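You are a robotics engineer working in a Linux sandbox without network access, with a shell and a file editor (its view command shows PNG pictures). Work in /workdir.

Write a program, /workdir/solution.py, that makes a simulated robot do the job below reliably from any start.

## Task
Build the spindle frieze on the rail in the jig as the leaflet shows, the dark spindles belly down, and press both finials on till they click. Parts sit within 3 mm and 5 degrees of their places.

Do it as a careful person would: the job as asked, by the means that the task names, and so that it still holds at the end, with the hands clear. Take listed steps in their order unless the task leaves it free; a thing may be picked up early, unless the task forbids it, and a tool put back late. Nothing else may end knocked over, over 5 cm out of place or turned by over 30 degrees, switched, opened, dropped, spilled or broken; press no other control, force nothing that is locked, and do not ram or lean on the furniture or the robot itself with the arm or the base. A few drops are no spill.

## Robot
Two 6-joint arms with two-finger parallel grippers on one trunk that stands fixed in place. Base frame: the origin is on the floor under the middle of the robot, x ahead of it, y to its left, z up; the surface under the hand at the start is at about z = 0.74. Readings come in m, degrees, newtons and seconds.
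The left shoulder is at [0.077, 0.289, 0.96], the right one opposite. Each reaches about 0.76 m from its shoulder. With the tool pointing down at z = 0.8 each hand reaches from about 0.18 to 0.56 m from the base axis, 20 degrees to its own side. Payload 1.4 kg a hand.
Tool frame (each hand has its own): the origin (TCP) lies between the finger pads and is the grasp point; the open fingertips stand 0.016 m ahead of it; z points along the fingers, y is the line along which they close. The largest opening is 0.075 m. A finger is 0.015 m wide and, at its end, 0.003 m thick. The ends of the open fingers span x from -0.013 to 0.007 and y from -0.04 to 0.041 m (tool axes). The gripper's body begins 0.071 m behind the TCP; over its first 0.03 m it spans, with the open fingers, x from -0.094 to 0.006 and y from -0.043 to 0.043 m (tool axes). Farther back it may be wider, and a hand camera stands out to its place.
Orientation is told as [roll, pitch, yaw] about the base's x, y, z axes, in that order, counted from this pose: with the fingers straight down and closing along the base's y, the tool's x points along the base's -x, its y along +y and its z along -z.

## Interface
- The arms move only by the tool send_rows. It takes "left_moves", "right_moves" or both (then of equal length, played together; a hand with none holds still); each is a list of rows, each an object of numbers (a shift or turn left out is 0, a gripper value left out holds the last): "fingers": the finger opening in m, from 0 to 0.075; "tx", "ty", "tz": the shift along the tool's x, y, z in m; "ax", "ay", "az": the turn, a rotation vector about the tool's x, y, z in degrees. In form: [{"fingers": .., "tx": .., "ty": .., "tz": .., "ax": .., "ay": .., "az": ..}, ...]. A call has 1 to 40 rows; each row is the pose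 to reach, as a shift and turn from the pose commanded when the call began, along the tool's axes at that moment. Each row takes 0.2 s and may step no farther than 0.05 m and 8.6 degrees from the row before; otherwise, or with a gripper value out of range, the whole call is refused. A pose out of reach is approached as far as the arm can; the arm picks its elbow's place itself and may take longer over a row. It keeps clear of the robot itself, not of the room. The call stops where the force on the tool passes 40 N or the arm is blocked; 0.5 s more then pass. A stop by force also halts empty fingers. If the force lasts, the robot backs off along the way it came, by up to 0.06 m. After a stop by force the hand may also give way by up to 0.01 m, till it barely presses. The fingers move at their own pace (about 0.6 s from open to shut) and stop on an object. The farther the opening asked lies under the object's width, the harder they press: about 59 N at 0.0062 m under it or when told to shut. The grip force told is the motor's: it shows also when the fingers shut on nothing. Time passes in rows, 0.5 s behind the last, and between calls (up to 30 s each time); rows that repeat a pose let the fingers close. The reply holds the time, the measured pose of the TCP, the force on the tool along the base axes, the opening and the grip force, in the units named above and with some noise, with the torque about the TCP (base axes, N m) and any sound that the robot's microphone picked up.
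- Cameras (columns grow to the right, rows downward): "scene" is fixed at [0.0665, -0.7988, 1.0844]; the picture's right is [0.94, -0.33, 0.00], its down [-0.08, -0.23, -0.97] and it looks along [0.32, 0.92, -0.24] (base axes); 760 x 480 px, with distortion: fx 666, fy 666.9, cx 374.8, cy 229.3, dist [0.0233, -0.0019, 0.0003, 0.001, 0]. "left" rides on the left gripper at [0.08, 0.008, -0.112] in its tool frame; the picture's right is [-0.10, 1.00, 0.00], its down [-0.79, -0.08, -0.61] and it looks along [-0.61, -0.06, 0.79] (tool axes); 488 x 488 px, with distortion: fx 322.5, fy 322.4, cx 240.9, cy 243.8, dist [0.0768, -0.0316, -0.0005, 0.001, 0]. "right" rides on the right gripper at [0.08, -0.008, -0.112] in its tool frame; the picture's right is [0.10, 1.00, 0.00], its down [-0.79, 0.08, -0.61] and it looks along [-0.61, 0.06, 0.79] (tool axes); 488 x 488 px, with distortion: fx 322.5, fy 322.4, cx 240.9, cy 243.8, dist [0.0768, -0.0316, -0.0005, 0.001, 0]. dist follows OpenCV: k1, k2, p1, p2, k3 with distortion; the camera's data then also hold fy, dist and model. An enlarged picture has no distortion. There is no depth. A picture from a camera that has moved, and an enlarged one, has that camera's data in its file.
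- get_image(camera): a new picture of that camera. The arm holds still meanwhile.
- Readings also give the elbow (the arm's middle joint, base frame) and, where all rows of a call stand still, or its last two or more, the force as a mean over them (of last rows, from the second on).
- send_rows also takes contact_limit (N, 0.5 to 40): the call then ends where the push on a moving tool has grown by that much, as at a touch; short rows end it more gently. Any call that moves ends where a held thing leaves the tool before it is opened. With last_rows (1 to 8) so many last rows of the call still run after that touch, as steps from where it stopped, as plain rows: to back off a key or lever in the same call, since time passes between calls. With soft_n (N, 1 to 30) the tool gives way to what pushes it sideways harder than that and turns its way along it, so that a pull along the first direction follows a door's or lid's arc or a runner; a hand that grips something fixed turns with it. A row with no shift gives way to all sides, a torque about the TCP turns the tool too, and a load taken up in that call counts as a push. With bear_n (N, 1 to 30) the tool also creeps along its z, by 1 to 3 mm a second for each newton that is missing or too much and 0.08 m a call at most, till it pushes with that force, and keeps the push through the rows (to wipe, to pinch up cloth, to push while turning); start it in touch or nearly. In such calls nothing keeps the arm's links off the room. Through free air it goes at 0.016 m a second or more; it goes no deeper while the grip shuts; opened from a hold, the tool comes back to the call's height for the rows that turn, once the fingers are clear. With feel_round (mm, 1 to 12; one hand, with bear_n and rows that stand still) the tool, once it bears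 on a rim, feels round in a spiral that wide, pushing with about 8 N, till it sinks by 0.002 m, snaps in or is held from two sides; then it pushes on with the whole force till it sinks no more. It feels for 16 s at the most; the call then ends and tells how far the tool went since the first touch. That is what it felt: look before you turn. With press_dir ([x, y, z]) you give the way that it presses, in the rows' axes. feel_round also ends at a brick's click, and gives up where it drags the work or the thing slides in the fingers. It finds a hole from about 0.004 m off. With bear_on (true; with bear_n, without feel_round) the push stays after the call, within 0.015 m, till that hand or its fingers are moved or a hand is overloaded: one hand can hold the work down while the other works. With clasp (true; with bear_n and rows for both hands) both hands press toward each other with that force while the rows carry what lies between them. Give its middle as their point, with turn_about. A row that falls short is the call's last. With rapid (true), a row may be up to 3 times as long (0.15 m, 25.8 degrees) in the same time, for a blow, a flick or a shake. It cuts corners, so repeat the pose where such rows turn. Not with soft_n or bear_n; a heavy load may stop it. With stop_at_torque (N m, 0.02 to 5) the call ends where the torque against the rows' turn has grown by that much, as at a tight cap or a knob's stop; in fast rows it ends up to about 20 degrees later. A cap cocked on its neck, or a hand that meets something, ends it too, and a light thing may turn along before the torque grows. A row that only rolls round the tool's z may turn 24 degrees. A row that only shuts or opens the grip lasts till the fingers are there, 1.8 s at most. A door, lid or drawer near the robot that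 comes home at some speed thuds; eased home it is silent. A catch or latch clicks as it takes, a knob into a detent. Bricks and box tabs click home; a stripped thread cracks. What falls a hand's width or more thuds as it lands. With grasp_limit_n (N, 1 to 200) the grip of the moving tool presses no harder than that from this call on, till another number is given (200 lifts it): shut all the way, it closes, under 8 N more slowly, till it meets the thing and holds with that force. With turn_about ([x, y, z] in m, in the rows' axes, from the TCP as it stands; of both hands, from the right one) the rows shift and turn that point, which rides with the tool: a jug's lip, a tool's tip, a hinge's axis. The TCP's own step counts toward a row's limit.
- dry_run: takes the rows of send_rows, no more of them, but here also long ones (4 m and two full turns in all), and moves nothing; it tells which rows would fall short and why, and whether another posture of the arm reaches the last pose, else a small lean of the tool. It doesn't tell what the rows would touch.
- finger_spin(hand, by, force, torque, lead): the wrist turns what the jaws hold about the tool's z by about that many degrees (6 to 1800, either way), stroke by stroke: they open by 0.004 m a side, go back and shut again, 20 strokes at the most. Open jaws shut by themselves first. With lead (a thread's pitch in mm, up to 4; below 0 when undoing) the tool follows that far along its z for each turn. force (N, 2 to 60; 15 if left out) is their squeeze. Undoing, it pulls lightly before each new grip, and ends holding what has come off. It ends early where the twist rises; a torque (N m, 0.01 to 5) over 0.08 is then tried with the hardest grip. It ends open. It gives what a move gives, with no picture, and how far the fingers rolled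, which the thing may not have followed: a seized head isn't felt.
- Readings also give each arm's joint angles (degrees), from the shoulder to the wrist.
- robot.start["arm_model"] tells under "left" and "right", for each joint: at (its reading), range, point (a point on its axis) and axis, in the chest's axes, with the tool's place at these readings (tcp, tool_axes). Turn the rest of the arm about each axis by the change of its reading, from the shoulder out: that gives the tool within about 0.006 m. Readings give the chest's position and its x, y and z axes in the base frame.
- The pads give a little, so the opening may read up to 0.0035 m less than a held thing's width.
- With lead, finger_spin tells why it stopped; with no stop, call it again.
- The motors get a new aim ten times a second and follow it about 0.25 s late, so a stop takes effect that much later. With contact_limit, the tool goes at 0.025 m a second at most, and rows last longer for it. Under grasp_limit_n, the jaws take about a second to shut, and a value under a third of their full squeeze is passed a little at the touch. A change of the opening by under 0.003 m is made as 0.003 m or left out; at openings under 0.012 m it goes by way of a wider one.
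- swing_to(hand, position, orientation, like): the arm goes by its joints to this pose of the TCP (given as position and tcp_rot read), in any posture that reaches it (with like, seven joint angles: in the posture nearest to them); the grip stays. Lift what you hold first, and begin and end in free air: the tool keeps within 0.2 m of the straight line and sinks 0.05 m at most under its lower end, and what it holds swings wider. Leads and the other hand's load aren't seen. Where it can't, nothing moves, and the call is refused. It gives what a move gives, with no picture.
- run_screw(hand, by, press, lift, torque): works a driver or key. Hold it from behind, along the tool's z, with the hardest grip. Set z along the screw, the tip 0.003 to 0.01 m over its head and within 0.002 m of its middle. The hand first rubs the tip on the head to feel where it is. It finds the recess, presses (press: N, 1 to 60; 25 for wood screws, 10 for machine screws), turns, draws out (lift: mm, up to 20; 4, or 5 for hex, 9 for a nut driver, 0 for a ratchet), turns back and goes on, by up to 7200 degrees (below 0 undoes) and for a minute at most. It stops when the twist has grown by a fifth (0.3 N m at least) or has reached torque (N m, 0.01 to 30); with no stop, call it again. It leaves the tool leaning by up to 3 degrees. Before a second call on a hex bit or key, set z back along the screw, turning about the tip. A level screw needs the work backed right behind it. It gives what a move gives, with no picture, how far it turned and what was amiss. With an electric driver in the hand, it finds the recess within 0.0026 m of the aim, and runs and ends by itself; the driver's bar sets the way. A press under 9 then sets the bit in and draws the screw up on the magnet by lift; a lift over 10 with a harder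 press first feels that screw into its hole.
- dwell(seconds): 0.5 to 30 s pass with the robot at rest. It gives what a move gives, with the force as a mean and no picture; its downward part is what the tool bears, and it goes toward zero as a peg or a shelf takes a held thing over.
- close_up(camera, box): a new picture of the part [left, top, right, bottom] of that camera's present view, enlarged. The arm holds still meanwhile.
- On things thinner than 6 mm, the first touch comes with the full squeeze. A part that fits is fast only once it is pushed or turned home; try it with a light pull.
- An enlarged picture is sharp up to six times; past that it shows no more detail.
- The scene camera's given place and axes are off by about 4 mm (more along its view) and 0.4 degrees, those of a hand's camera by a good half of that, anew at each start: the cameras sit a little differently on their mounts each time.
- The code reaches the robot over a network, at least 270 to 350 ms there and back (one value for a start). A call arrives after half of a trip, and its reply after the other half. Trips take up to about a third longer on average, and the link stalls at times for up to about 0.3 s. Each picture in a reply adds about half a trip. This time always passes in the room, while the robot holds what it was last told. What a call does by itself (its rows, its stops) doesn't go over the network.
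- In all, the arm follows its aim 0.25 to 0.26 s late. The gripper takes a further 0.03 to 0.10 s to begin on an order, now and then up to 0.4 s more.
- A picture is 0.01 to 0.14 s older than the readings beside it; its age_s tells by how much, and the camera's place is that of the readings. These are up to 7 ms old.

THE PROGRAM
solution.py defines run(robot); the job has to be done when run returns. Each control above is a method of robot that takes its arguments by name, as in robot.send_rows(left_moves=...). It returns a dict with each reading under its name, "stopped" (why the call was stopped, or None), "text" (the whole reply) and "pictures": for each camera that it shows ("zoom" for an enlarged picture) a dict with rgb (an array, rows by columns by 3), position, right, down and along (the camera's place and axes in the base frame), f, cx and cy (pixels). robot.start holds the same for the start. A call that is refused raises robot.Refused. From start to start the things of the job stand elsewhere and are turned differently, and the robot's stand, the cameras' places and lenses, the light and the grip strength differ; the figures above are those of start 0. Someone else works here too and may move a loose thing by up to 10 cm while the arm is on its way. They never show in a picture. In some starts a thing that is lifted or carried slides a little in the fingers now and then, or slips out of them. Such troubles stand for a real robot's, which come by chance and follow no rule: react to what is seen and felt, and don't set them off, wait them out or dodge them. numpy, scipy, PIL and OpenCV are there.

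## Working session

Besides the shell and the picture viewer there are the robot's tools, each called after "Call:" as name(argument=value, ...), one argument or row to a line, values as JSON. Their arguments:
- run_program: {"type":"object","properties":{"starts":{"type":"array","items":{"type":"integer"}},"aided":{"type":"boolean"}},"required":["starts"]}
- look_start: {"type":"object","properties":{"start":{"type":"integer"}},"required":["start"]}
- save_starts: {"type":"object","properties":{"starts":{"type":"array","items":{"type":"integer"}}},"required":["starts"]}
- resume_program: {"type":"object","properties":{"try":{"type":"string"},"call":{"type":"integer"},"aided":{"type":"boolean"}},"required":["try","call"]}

Start 0 reads:
t: 0.0
left_position: [0.3171, 0.1046, 0.9735]
left_tcp_rot: [-0.5, 0.1, -0.1]
left_force: [-0.4, -0.2, 0.3]
left_wrist_torque: [0.0, 0.03, -0.02]
left_grip_width: 0.0751
left_grip_force: 0.1
left_joint angles: [32.8, 19.0, 0.0, 84.0, 76.9, 89.6, 32.7]
left_elbow: [0.149, 0.2429, 1.21]
right_position: [0.298, -0.1506, 0.973]
right_tcp_rot: [0.1, 0.0, 0.1]
right_force: [0.0, -0.7, 0.0]
right_wrist_torque: [0.0, 0.0, -0.02]
right_grip_width: 0.0751
right_grip_force: 0.0
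right_joint angles: [27.9, 10.2, 0.0, 95.1, 74.7, 89.9, 27.8]
right_elbow: [0.1189, -0.2692, 1.2201]
chest position: [0.0001, -0.0001, 0.9601]
chest axes: [[1.0, 0.0, 0.0], [0.0, 1.0, 0.0], [0.0, 0.0, 1.0]]
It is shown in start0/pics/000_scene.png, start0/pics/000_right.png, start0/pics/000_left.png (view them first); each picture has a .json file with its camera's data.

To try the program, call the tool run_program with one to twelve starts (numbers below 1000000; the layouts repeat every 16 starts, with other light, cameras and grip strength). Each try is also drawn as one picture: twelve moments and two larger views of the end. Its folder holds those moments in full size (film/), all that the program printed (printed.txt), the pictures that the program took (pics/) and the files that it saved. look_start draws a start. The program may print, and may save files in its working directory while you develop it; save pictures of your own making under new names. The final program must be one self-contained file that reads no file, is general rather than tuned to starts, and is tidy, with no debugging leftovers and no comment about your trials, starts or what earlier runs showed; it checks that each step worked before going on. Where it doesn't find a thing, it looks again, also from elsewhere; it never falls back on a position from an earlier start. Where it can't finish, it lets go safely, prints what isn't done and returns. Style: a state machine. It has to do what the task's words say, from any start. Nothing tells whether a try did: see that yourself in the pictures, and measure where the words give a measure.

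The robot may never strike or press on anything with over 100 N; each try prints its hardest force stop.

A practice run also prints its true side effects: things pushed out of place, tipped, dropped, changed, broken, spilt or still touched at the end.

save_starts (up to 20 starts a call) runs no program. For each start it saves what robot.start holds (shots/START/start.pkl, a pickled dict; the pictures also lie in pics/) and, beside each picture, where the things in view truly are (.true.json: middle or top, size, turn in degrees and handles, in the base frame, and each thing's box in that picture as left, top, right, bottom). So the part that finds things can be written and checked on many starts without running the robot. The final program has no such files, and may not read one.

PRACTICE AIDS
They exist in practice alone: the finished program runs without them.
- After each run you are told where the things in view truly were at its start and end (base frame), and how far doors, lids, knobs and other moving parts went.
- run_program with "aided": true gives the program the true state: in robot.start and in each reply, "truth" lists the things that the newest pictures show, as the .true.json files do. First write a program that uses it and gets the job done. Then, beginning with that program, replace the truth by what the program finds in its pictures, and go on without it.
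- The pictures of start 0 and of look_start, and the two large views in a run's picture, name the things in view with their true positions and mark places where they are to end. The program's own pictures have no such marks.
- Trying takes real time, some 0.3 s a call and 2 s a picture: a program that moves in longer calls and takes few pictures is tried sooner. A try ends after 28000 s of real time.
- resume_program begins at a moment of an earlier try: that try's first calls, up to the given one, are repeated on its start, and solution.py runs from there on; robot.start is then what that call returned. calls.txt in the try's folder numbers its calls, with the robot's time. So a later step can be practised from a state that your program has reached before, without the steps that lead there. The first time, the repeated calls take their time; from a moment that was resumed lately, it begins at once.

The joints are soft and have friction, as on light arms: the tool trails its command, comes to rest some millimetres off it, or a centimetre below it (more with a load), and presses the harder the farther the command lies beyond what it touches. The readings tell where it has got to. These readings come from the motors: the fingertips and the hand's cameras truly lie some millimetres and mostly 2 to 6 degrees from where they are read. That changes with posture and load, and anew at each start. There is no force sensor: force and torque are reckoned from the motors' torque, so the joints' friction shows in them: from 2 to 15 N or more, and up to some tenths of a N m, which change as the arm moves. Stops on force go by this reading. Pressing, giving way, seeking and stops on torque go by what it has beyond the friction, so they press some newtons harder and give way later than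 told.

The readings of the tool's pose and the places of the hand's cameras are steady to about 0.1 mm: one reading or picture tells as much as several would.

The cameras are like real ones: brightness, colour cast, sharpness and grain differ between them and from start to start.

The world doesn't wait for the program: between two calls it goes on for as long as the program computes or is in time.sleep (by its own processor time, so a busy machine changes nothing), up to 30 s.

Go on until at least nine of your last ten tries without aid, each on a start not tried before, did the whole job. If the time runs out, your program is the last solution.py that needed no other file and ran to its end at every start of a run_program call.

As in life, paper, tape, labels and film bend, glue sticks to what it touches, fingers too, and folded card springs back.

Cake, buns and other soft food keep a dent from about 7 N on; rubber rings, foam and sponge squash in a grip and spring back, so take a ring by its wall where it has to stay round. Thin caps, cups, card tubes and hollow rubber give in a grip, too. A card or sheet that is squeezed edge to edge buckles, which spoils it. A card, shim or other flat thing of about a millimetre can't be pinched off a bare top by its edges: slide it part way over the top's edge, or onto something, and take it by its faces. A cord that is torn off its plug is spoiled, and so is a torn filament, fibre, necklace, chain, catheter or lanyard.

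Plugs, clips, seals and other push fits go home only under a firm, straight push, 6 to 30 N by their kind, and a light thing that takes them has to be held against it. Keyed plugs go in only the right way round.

```bash
cd /workdir; ls -laR . | head -50; cat start0/pics/*.json; nproc; free -g; python3 -V; python3 -c "import cv2, scipy, numpy; print(cv2.__version__, scipy.__version__, numpy.__version__)"; pip list 2>/dev/null
```

```text
.:
total 16
drwxr-xr-x  4 agent agent 4096 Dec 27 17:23 .
drwxr-xr-x 22 root  root  4096 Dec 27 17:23 ..
drwxr-xr-x  2 agent agent 4096 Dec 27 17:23 pics
drwxr-xr-x  3 agent agent 4096 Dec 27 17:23 start0

./pics:
total 8
drwxr-xr-x 2 agent agent 4096 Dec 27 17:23 .
drwxr-xr-x 4 agent agent 4096 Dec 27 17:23 ..

./start0:
total 12
drwxr-xr-x 3 agent agent 4096 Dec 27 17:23 .
drwxr-xr-x 4 agent agent 4096 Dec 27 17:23 ..
drwxr-xr-x 2 agent agent 4096 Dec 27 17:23 pics

./start0/pics:
total 1224
drwxr-xr-x 2 agent agent   4096 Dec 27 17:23 .
drwxr-xr-x 3 agent agent   4096 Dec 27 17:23 ..
-rw-r--r-- 1 agent agent    277 Jan  1  1970 000_left.json
-rw-r--r-- 1 agent agent 358497 Jan  1  1970 000_left.png
-rw-r--r-- 1 agent agent    277 Jan  1  1970 000_right.json
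-rw-r--r-- 1 agent agent 306606 Jan  1  1970 000_right.png
-rw-r--r-- 1 agent agent    276 Jan  1  1970 000_scene.json
-rw-r--r-- 1 agent agent 562640 Jan  1  1970 000_scene.png
{"position": [0.2376, 0.1128, 1.0854], "right": [0.1004, 0.9949, -0.0076], "down": [0.7875, -0.0748, 0.6118], "along": [0.608, -0.0673, -0.7911], "f": 322.5, "cx": 240.9, "cy": 243.8, "fy": 322.4, "dist": [0.0768, -0.0316, -0.0005, 0.001, 0], "model": "radial", "age_s": 0.041}{"position": [0.2188, -0.1592, 1.0841], "right": [-0.0979, 0.9951, 0.0024], "down": [0.7872, 0.0759, 0.6119], "along": [0.6088, 0.0618, -0.7909], "f": 322.5, "cx": 240.9, "cy": 243.8, "fy": 322.4, "dist": [0.0768, -0.0316, -0.0005, 0.001, 0], "model": "radial", "age_s": 0.028}{"position": [0.0665, -0.7988, 1.0844], "right": [0.9432, -0.3321, 0.0], "down": [-0.0801, -0.2275, -0.9705], "along": [0.3223, 0.9154, -0.2411], "f": 666.0, "cx": 374.8, "cy": 229.3, "fy": 666.9, "dist": [0.0233, -0.0019, 0.0003, 0.001, 0], "model": "radial", "age_s": 0.038}2
               total        used        free      shared  buff/cache   available
Mem:               3           0           3           0           0           3
Swap:              0           0           0
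Python 3.13.15
4.12.0 1.16.1 2.3.5
```

View /workdir/start0/pics/000_scene.png

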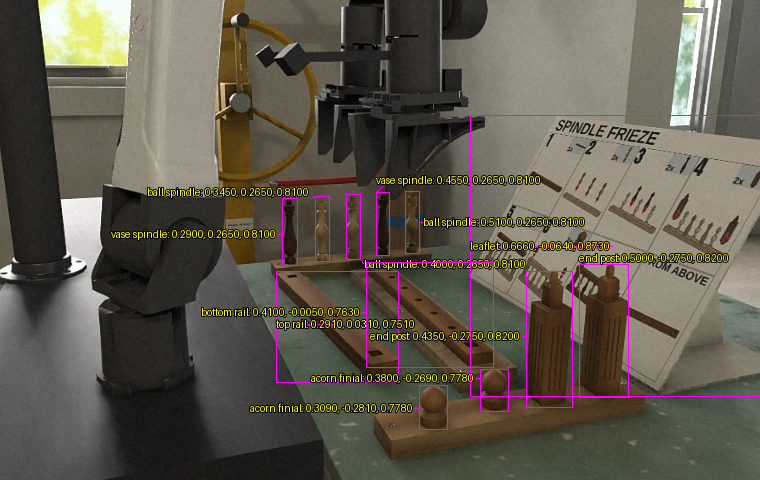

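View /workdir/start0/pics/000_right.png

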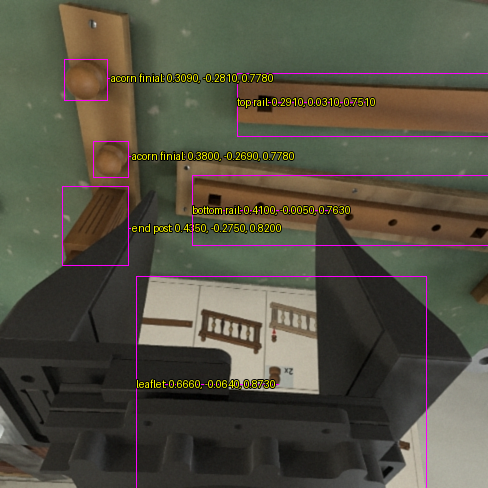

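View /workdir/start0/pics/000_left.png

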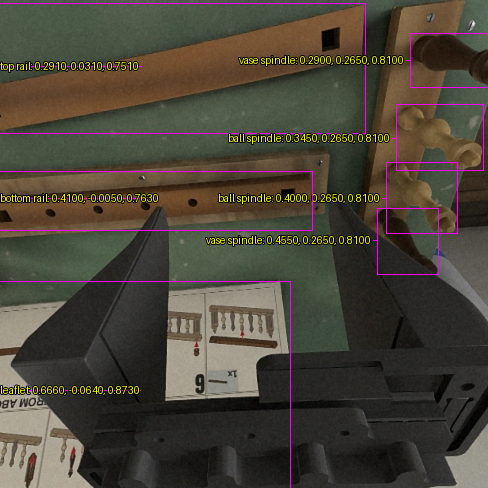

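Call:
save_starts(
  starts=[0,1,2,3,4,5,6,7,8,9,10,11,12,13,14,15],
)

```text
shots/0: start.pkl, pics/000_scene.true.json, pics/000_right.true.json, pics/000_left.true.json
shots/1: start.pkl, pics/000_scene.true.json, pics/000_right.true.json, pics/000_left.true.json
shots/2: start.pkl, pics/000_scene.true.json, pics/000_right.true.json, pics/000_left.true.json
shots/3: start.pkl, pics/000_scene.true.json, pics/000_right.true.json, pics/000_left.true.json
shots/4: start.pkl, pics/000_scene.true.json, pics/000_right.true.json, pics/000_left.true.json
shots/5: start.pkl, pics/000_scene.true.json, pics/000_right.true.json, pics/000_left.true.json
shots/6: start.pkl, pics/000_scene.true.json, pics/000_right.true.json, pics/000_left.true.json
shots/7: start.pkl, pics/000_scene.true.json, pics/000_right.true.json, pics/000_left.true.json
shots/8: start.pkl, pics/000_scene.true.json, pics/000_right.true.json, pics/000_left.true.json
shots/9: start.pkl, pics/000_scene.true.json, pics/000_right.true.json, pics/000_left.true.json
shots/10: start.pkl, pics/000_scene.true.json, pics/000_right.true.json, pics/000_left.true.json
shots/11: start.pkl, pics/000_scene.true.json, pics/000_right.true.json, pics/000_left.true.json
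shots/12: start.pkl, pics/000_scene.true.json, pics/000_right.true.json, pics/000_left.true.json
shots/13: start.pkl, pics/000_scene.true.json, pics/000_right.true.json, pics/000_left.true.json
shots/14: start.pkl, pics/000_scene.true.json, pics/000_right.true.json, pics/000_left.true.json
shots/15: start.pkl, pics/000_scene.true.json, pics/000_right.true.json, pics/000_left.true.json
```

```bash
cd /workdir; ls -R shots/0; cat shots/0/pics/000_scene.true.json; echo; python3 -c "
import pickle
d=pickle.load(open('shots/0/start.pkl','rb'))
for k,v in d.items():
    if k=='pictures':
        for c,p in v.items(): print(c,{a:(b if a!='rgb' else b.shape) for a,b in p.items()})
    else: print(k,':',v)
"
```

```text
shots/0:
pics
start.pkl

shots/0/pics:
000_left.json
000_left.png
000_left.true.json
000_right.json
000_right.png
000_right.true.json
000_scene.json
000_scene.png
000_scene.true.json
{"time_s": 0.0, "things": [{"name": "top rail", "centre": [0.291, 0.031, 0.751], "size": [0.364, 0.036, 0.022], "yaw": 96.0, "tilt": 0, "foot_top_z": [0.74, 0.762], "box": [276, 271, 398, 382]}, {"name": "ball spindle", "centre": [0.345, 0.265, 0.81], "size": [0.024, 0.024, 0.122], "yaw": -90.0, "tilt": 0, "foot_top_z": [0.749, 0.871], "box": [315, 196, 329, 261]}, {"name": "vase spindle", "centre": [0.29, 0.265, 0.81], "size": [0.024, 0.024, 0.122], "yaw": -90.0, "tilt": 0, "foot_top_z": [0.749, 0.871], "box": [282, 198, 297, 265]}, {"name": "ball spindle", "centre": [0.4, 0.265, 0.81], "size": [0.024, 0.024, 0.122], "yaw": -90.0, "tilt": 0, "foot_top_z": [0.749, 0.871], "box": [346, 194, 360, 259]}, {"name": "vase spindle", "centre": [0.455, 0.265, 0.81], "size": [0.024, 0.024, 0.122], "yaw": -90.0, "tilt": 0, "foot_top_z": [0.749, 0.871], "box": [376, 192, 389, 255]}, {"name": "ball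 spindle", "centre": [0.51, 0.265, 0.81], "size": [0.024, 0.024, 0.122], "yaw": -90.0, "tilt": 0, "foot_top_z": [0.749, 0.871], "box": [405, 191, 419, 253]}, {"name": "end post", "centre": [0.435, -0.275, 0.82], "size": [0.028, 0.028, 0.147], "yaw": -90.0, "tilt": 0, "foot_top_z": [0.747, 0.894], "box": [526, 271, 572, 407]}, {"name": "end post", "centre": [0.5, -0.275, 0.82], "size": [0.028, 0.028, 0.147], "yaw": -90.0, "tilt": 0, "foot_top_z": [0.747, 0.894], "box": [579, 264, 628, 397]}, {"name": "acorn finial", "centre": [0.309, -0.281, 0.778], "size": [0.026, 0.026, 0.036], "yaw": -87.0, "tilt": 0, "foot_top_z": [0.76, 0.796], "box": [419, 385, 447, 429]}, {"name": "acorn finial", "centre": [0.38, -0.269, 0.778], "size": [0.026, 0.026, 0.036], "yaw": -103.0, "tilt": 0, "foot_top_z": [0.76, 0.796], "box": [480, 369, 508, 411]}, {"name": "bottom rail", "centre": [0.41, -0.005, 0.763], "size": [0.36, 0.032, 0.022], "yaw": -90.0, "tilt": 0, "foot_top_z": [0.752, 0.774], "box": [366, 262, 493, 367]}, {"name": "leaflet", "centre": [0.666, -0.064, 0.873], "size": [0.42, 0.193, 0.265], "yaw": -88.0, "tilt": 0, "foot_top_z": [0.74, 1.005], "box": [470, 115, 779, 396]}]}
stopped : None
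text : t: 0.0
left_position: [0.3171, 0.1046, 0.9735]
left_tcp_rot: [-0.5, 0.1, -0.1]
left_force: [-0.4, -0.2, 0.3]
left_wrist_torque: [0.0, 0.03, -0.02]
left_grip_width: 0.0751
left_grip_force: 0.1
left_joint angles: [32.8, 19.0, 0.0, 84.0, 76.9, 89.6, 32.7]
left_elbow: [0.149, 0.2429, 1.21]
right_position: [0.298, -0.1506, 0.973]
right_tcp_rot: [0.1, 0.0, 0.1]
right_force: [0.0, -0.7, 0.0]
right_wrist_torque: [0.0, 0.0, -0.02]
right_grip_width: 0.0751
right_grip_force: 0.0
right_joint angles: [27.9, 10.2, 0.0, 95.1, 74.7, 89.9, 27.8]
right_elbow: [0.1189, -0.2692, 1.2201]
chest position: [0.0001, -0.0001, 0.9601]
chest axes: [[1.0, 0.0, 0.0], [0.0, 1.0, 0.0], [0.0, 0.0, 1.0]]
t : 0.0
left_position : [0.3171, 0.1046, 0.9735]
left_tcp_rot : [-0.5, 0.1, -0.1]
left_force : [-0.4, -0.2, 0.3]
left_wrist_torque : [0.0, 0.03, -0.02]
left_grip_width : 0.0751
left_grip_force : 0.1
left_joint angles : [32.8, 19.0, 0.0, 84.0, 76.9, 89.6, 32.7]
left_elbow : [0.149, 0.2429, 1.21]
right_position : [0.298, -0.1506, 0.973]
right_tcp_rot : [0.1, 0.0, 0.1]
right_force : [0.0, -0.7, 0.0]
right_wrist_torque : [0.0, 0.0, -0.02]
right_grip_width : 0.0751
right_grip_force : 0.0
right_joint angles : [27.9, 10.2, 0.0, 95.1, 74.7, 89.9, 27.8]
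right_elbow : [0.1189, -0.2692, 1.2201]
chest position : [0.0001, -0.0001, 0.9601]
chest axes : [[1.0, 0.0, 0.0], [0.0, 1.0, 0.0], [0.0, 0.0, 1.0]]
scene {'position': array([ 0.0665, -0.7988,  1.0844]), 'right': array([ 0.9432, -0.3321,  0.    ]), 'down': array([-0.0801, -0.2275, -0.9705]), 'along': array([ 0.3223,  0.9154, -0.2411]), 'f': 666.0, 'cx': 374.8, 'cy': 229.3, 'fy': 666.9, 'dist': array([ 0.0233, -0.0019,  0.0003,  0.001 ,  0.    ]), 'model': 'radial', 'age_s': 0.038, 'rgb': (480, 760, 3)}
right {'position': array([ 0.2188, -0.1592,  1.0841]), 'right': array([-0.0979,  0.9951,  0.0024]), 'down': array([0.7872, 0.0759, 0.6119]), 'along': array([ 0.6088,  0.0618, -0.7909]), 'f': 322.5, 'cx': 240.9, 'cy': 243.8, 'fy': 322.4, 'dist': array([ 0.0768, -0.0316, -0.0005,  0.001 ,  0.    ]), 'model': 'radial', 'age_s': 0.028, 'rgb': (488, 488, 3)}
left {'position': array([0.2376, 0.1128, 1.0854]), 'right': array([ 0.1004,  0.9949, -0.0076]), 'down': array([ 0.7875, -0.0748,  0.6118]), 'along': array([ 0.608 , -0.0673, -0.7911]), 'f': 322.5, 'cx': 240.9, 'cy': 243.8, 'fy': 322.4, 'dist': array([ 0.0768, -0.0316, -0.0005,  0.001 ,  0.    ]), 'model': 'radial', 'age_s': 0.041, 'rgb': (488, 488, 3)}
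arm_model : {'left': {'at': [32.82, 18.95, 0.0, 83.96, 76.88, 89.59, 32.73], 'range': [[-148.0, 173.0], [-88.0, 118.0], [0.0, 0.0], [2.0, 175.0], [-88.0, 88.0], [2.0, 178.0], [-118.0, 118.0]], 'point': [[0.06, 0.3, -0.0409], [0.0768, 0.2891, 0.0], [0.0768, 0.2891, 0.0], [0.1489, 0.2427, 0.2497], [0.3608, 0.1059, 0.2534], [0.3942, 0.0844, 0.1795], [0.361, 0.1055, 0.1441]], 'axis': [[0.0, 0.0, -1.0], [0.5421, 0.8403, 0.0], [0.0, 0.0, 0.0], [0.5421, 0.8403, 0.0], [0.5421, 0.8403, 0.0], [0.8403, -0.5421, 0.0035], [0.001, 0.0079, 1.0]], 'slides': [False, False, False, False, False, False, False], 'tcp': [0.3169, 0.1046, 0.0132], 'tool_axes': [[-1.0, 0.0016, 0.0009], [0.0016, 1.0, -0.0079], [-0.001, -0.0079, -1.0]]}, 'right': {'at': [27.87, 10.21, 0.0, 95.07, 74.68, 89.9, 27.76], 'range': [[-148.0, 173.0], [-88.0, 118.0], [0.0, 0.0], [2.0, 175.0], [-88.0, 88.0], [2.0, 178.0], [-118.0, 118.0]], 'point': [[0.06, -0.3, -0.0409], [0.0777, -0.2906, 0.0], [0.0777, -0.2906, 0.0], [0.119, -0.2688, 0.2598], [0.3419, -0.1509, 0.2532], [0.3769, -0.1324, 0.1792], [0.342, -0.1508, 0.1439]], 'axis': [[0.0, 0.0, 1.0], [-0.4675, 0.884, 0.0], [0.0, 0.0, 0.0], [-0.4675, 0.884, 0.0], [-0.4675, 0.884, 0.0], [-0.884, -0.4675, -0.0009], [0.0, 0.0019, -1.0]], 'slides': [False, False, False, False, False, False, False], 'tcp': [0.298, -0.1506, 0.0129], 'tool_axes': [[-1.0, -0.0019, 0.0], [-0.0019, 1.0, 0.0019], [0.0, 0.0019, -1.0]]}}
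```

```bash
cd /workdir; python3 -c "
import json,pickle
for s in range(16):
    print('--- start',s)
    d=pickle.load(open(f'shots/{s}/start.pkl','rb'))
    print(' L',d['left_position'],d['left_tcp_rot'],' R',d['right_position'],d['right_tcp_rot'], 'chest',d['chest position'])
    p=d['pictures']['scene']; print(' scene',p['position'],p['along'],p['f'],p['rgb'].shape, 'hand f',d['pictures']['left']['f'],d['pictures']['right']['f'],d['pictures']['left']['rgb'].shape)
    seen={}
    for c in ['scene','left','right']:
        for t in json.load(open(f'shots/{s}/pics/000_{c}.true.json'))['things']:
            seen[(t['name'],tuple(t['centre']))]=t
    for k in sorted(seen): 
        t=seen[k]; print('   ',t['name'],t['centre'],t['size'],t['yaw'],t['tilt'],t['foot_top_z'])
"
python3 -c "
from PIL import Image
for k in range(2):
    im=Image.new('RGB',(760*2,480*4))
    for i in range(8):
        im.paste(Image.open(f'/workdir/shots/{k*8+i}/pics/000_scene.png'),((i%2)*760,(i//2)*480))
    im.save(f'/workdir/pics/scenes{k}.png')
"
```

```text
--- start 0
 L [0.3171, 0.1046, 0.9735] [-0.5, 0.1, -0.1]  R [0.298, -0.1506, 0.973] [0.1, 0.0, 0.1] chest [0.0001, -0.0001, 0.9601]
 scene [ 0.0665 -0.7988  1.0844] [ 0.3223  0.9154 -0.2411] 666.0 (480, 760, 3) hand f 322.5 322.5 (488, 488, 3)
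    acorn finial [0.309, -0.281, 0.778] [0.026, 0.026, 0.036] -87.0 0 [0.76, 0.796]
    acorn finial [0.38, -0.269, 0.778] [0.026, 0.026, 0.036] -103.0 0 [0.76, 0.796]
    ball spindle [0.345, 0.265, 0.81] [0.024, 0.024, 0.122] -90.0 0 [0.749, 0.871]
    ball spindle [0.4, 0.265, 0.81] [0.024, 0.024, 0.122] -90.0 0 [0.749, 0.871]
    ball spindle [0.51, 0.265, 0.81] [0.024, 0.024, 0.122] -90.0 0 [0.749, 0.871]
    bottom rail [0.41, -0.005, 0.763] [0.36, 0.032, 0.022] -90.0 0 [0.752, 0.774]
    end post [0.435, -0.275, 0.82] [0.028, 0.028, 0.147] -90.0 0 [0.747, 0.894]
    end post [0.5, -0.275, 0.82] [0.028, 0.028, 0.147] -90.0 0 [0.747, 0.894]
    leaflet [0.666, -0.064, 0.873] [0.42, 0.193, 0.265] -88.0 0 [0.74, 1.005]
    top rail [0.291, 0.031, 0.751] [0.364, 0.036, 0.022] 96.0 0 [0.74, 0.762]
    vase spindle [0.29, 0.265, 0.81] [0.024, 0.024, 0.122] -90.0 0 [0.749, 0.871]
    vase spindle [0.455, 0.265, 0.81] [0.024, 0.024, 0.122] -90.0 0 [0.749, 0.871]
--- start 1
 L [0.3173, 0.1046, 0.973] [-0.2, 0.0, -0.1]  R [0.2561, -0.47, 1.0106] [-0.7, 0.1, -0.1] chest [0.0001, 0.0001, 0.9601]
 scene [ 0.0654 -0.2255  2.0996] [ 0.2489  0.1852 -0.9507] 666.0 (480, 760, 3) hand f 322.5 322.5 (488, 488, 3)
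    acorn finial [0.347, -0.28, 0.778] [0.026, 0.026, 0.036] -102.0 0 [0.76, 0.796]
    acorn finial [0.414, -0.281, 0.778] [0.026, 0.026, 0.036] -87.0 0 [0.76, 0.796]
    ball spindle [0.395, 0.265, 0.81] [0.024, 0.024, 0.122] -90.0 0 [0.749, 0.871]
    ball spindle [0.45, 0.265, 0.81] [0.024, 0.024, 0.122] -90.0 0 [0.749, 0.871]
    ball spindle [0.56, 0.265, 0.81] [0.024, 0.024, 0.122] -90.0 0 [0.749, 0.871]
    bottom rail [0.46, -0.005, 0.763] [0.36, 0.032, 0.022] -90.0 0 [0.752, 0.774]
    brass lever [0.338, -0.515, 0.755] [0.079, 0.028, 0.003] -90.0 0 [0.754, 0.757]
    copper lever [0.451, -0.515, 0.755] [0.079, 0.027, 0.003] -90.0 0 [0.754, 0.757]
    cross screwdriver [0.33, -0.735, 0.755] [0.204, 0.034, 0.031] 90.0 0 [0.74, 0.771]
    dead bolt [0.525, -0.494, 0.748] [0.131, 0.026, 0.015] -90.0 0 [0.74, 0.755]
    end post [0.485, -0.275, 0.82] [0.028, 0.028, 0.147] -90.0 0 [0.747, 0.894]
    end post [0.55, -0.275, 0.82] [0.028, 0.028, 0.147] -90.0 0 [0.747, 0.894]
    steel lever [0.395, -0.515, 0.755] [0.079, 0.026, 0.003] -90.0 0 [0.754, 0.757]
    top rail [0.357, -0.05, 0.751] [0.364, 0.036, 0.022] 89.0 0 [0.74, 0.762]
    vase spindle [0.34, 0.265, 0.81] [0.024, 0.024, 0.122] -90.0 0 [0.749, 0.871]
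    vase spindle [0.505, 0.265, 0.81] [0.024, 0.024, 0.122] -90.0 0 [0.749, 0.871]
--- start 2
 L [0.2768, 0.4382, 0.9973] [0.5, -0.1, 0.2]  R [0.2438, -0.4869, 0.9729] [-0.6, 0.1, -0.2] chest [-0.0001, 0.0001, 0.96]
 scene [ 0.2412 -0.0277  1.8697] [ 0.175  -0.0431 -0.9836] 525.0 (480, 760, 3) hand f 322.5 322.5 (488, 488, 3)
    acorn finial [0.409, -0.324, 0.778] [0.026, 0.026, 0.036] -113.0 0 [0.76, 0.796]
    acorn finial [0.488, -0.333, 0.778] [0.026, 0.026, 0.036] -84.0 0 [0.76, 0.796]
    ball spindle [0.445, 0.215, 0.81] [0.024, 0.024, 0.122] -90.0 0 [0.749, 0.871]
    ball spindle [0.5, 0.215, 0.81] [0.024, 0.024, 0.122] -90.0 0 [0.749, 0.871]
    ball spindle [0.61, 0.215, 0.81] [0.024, 0.024, 0.122] -90.0 0 [0.749, 0.871]
    brass lever [0.388, -0.565, 0.755] [0.079, 0.028, 0.003] -90.0 0 [0.754, 0.757]
    copper lever [0.501, -0.565, 0.755] [0.079, 0.027, 0.003] -90.0 0 [0.754, 0.757]
    cross screwdriver [0.38, -0.785, 0.755] [0.204, 0.034, 0.031] 90.0 0 [0.74, 0.771]
    dead bolt [0.575, -0.544, 0.748] [0.131, 0.026, 0.015] -90.0 0 [0.74, 0.755]
    end post [0.535, -0.325, 0.82] [0.028, 0.028, 0.147] -90.0 0 [0.747, 0.894]
    end post [0.6, -0.325, 0.82] [0.028, 0.028, 0.147] -90.0 0 [0.747, 0.894]Traceback (most recent call last):
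  File "<string>", line 13, in <module>
    t=seen[k]; print('   ',t['name'],t['centre'],t['size'],t['yaw'],t['tilt'],t['foot_top_z'])
                                                 ~^^^^^^^^
KeyError: 'size'
```

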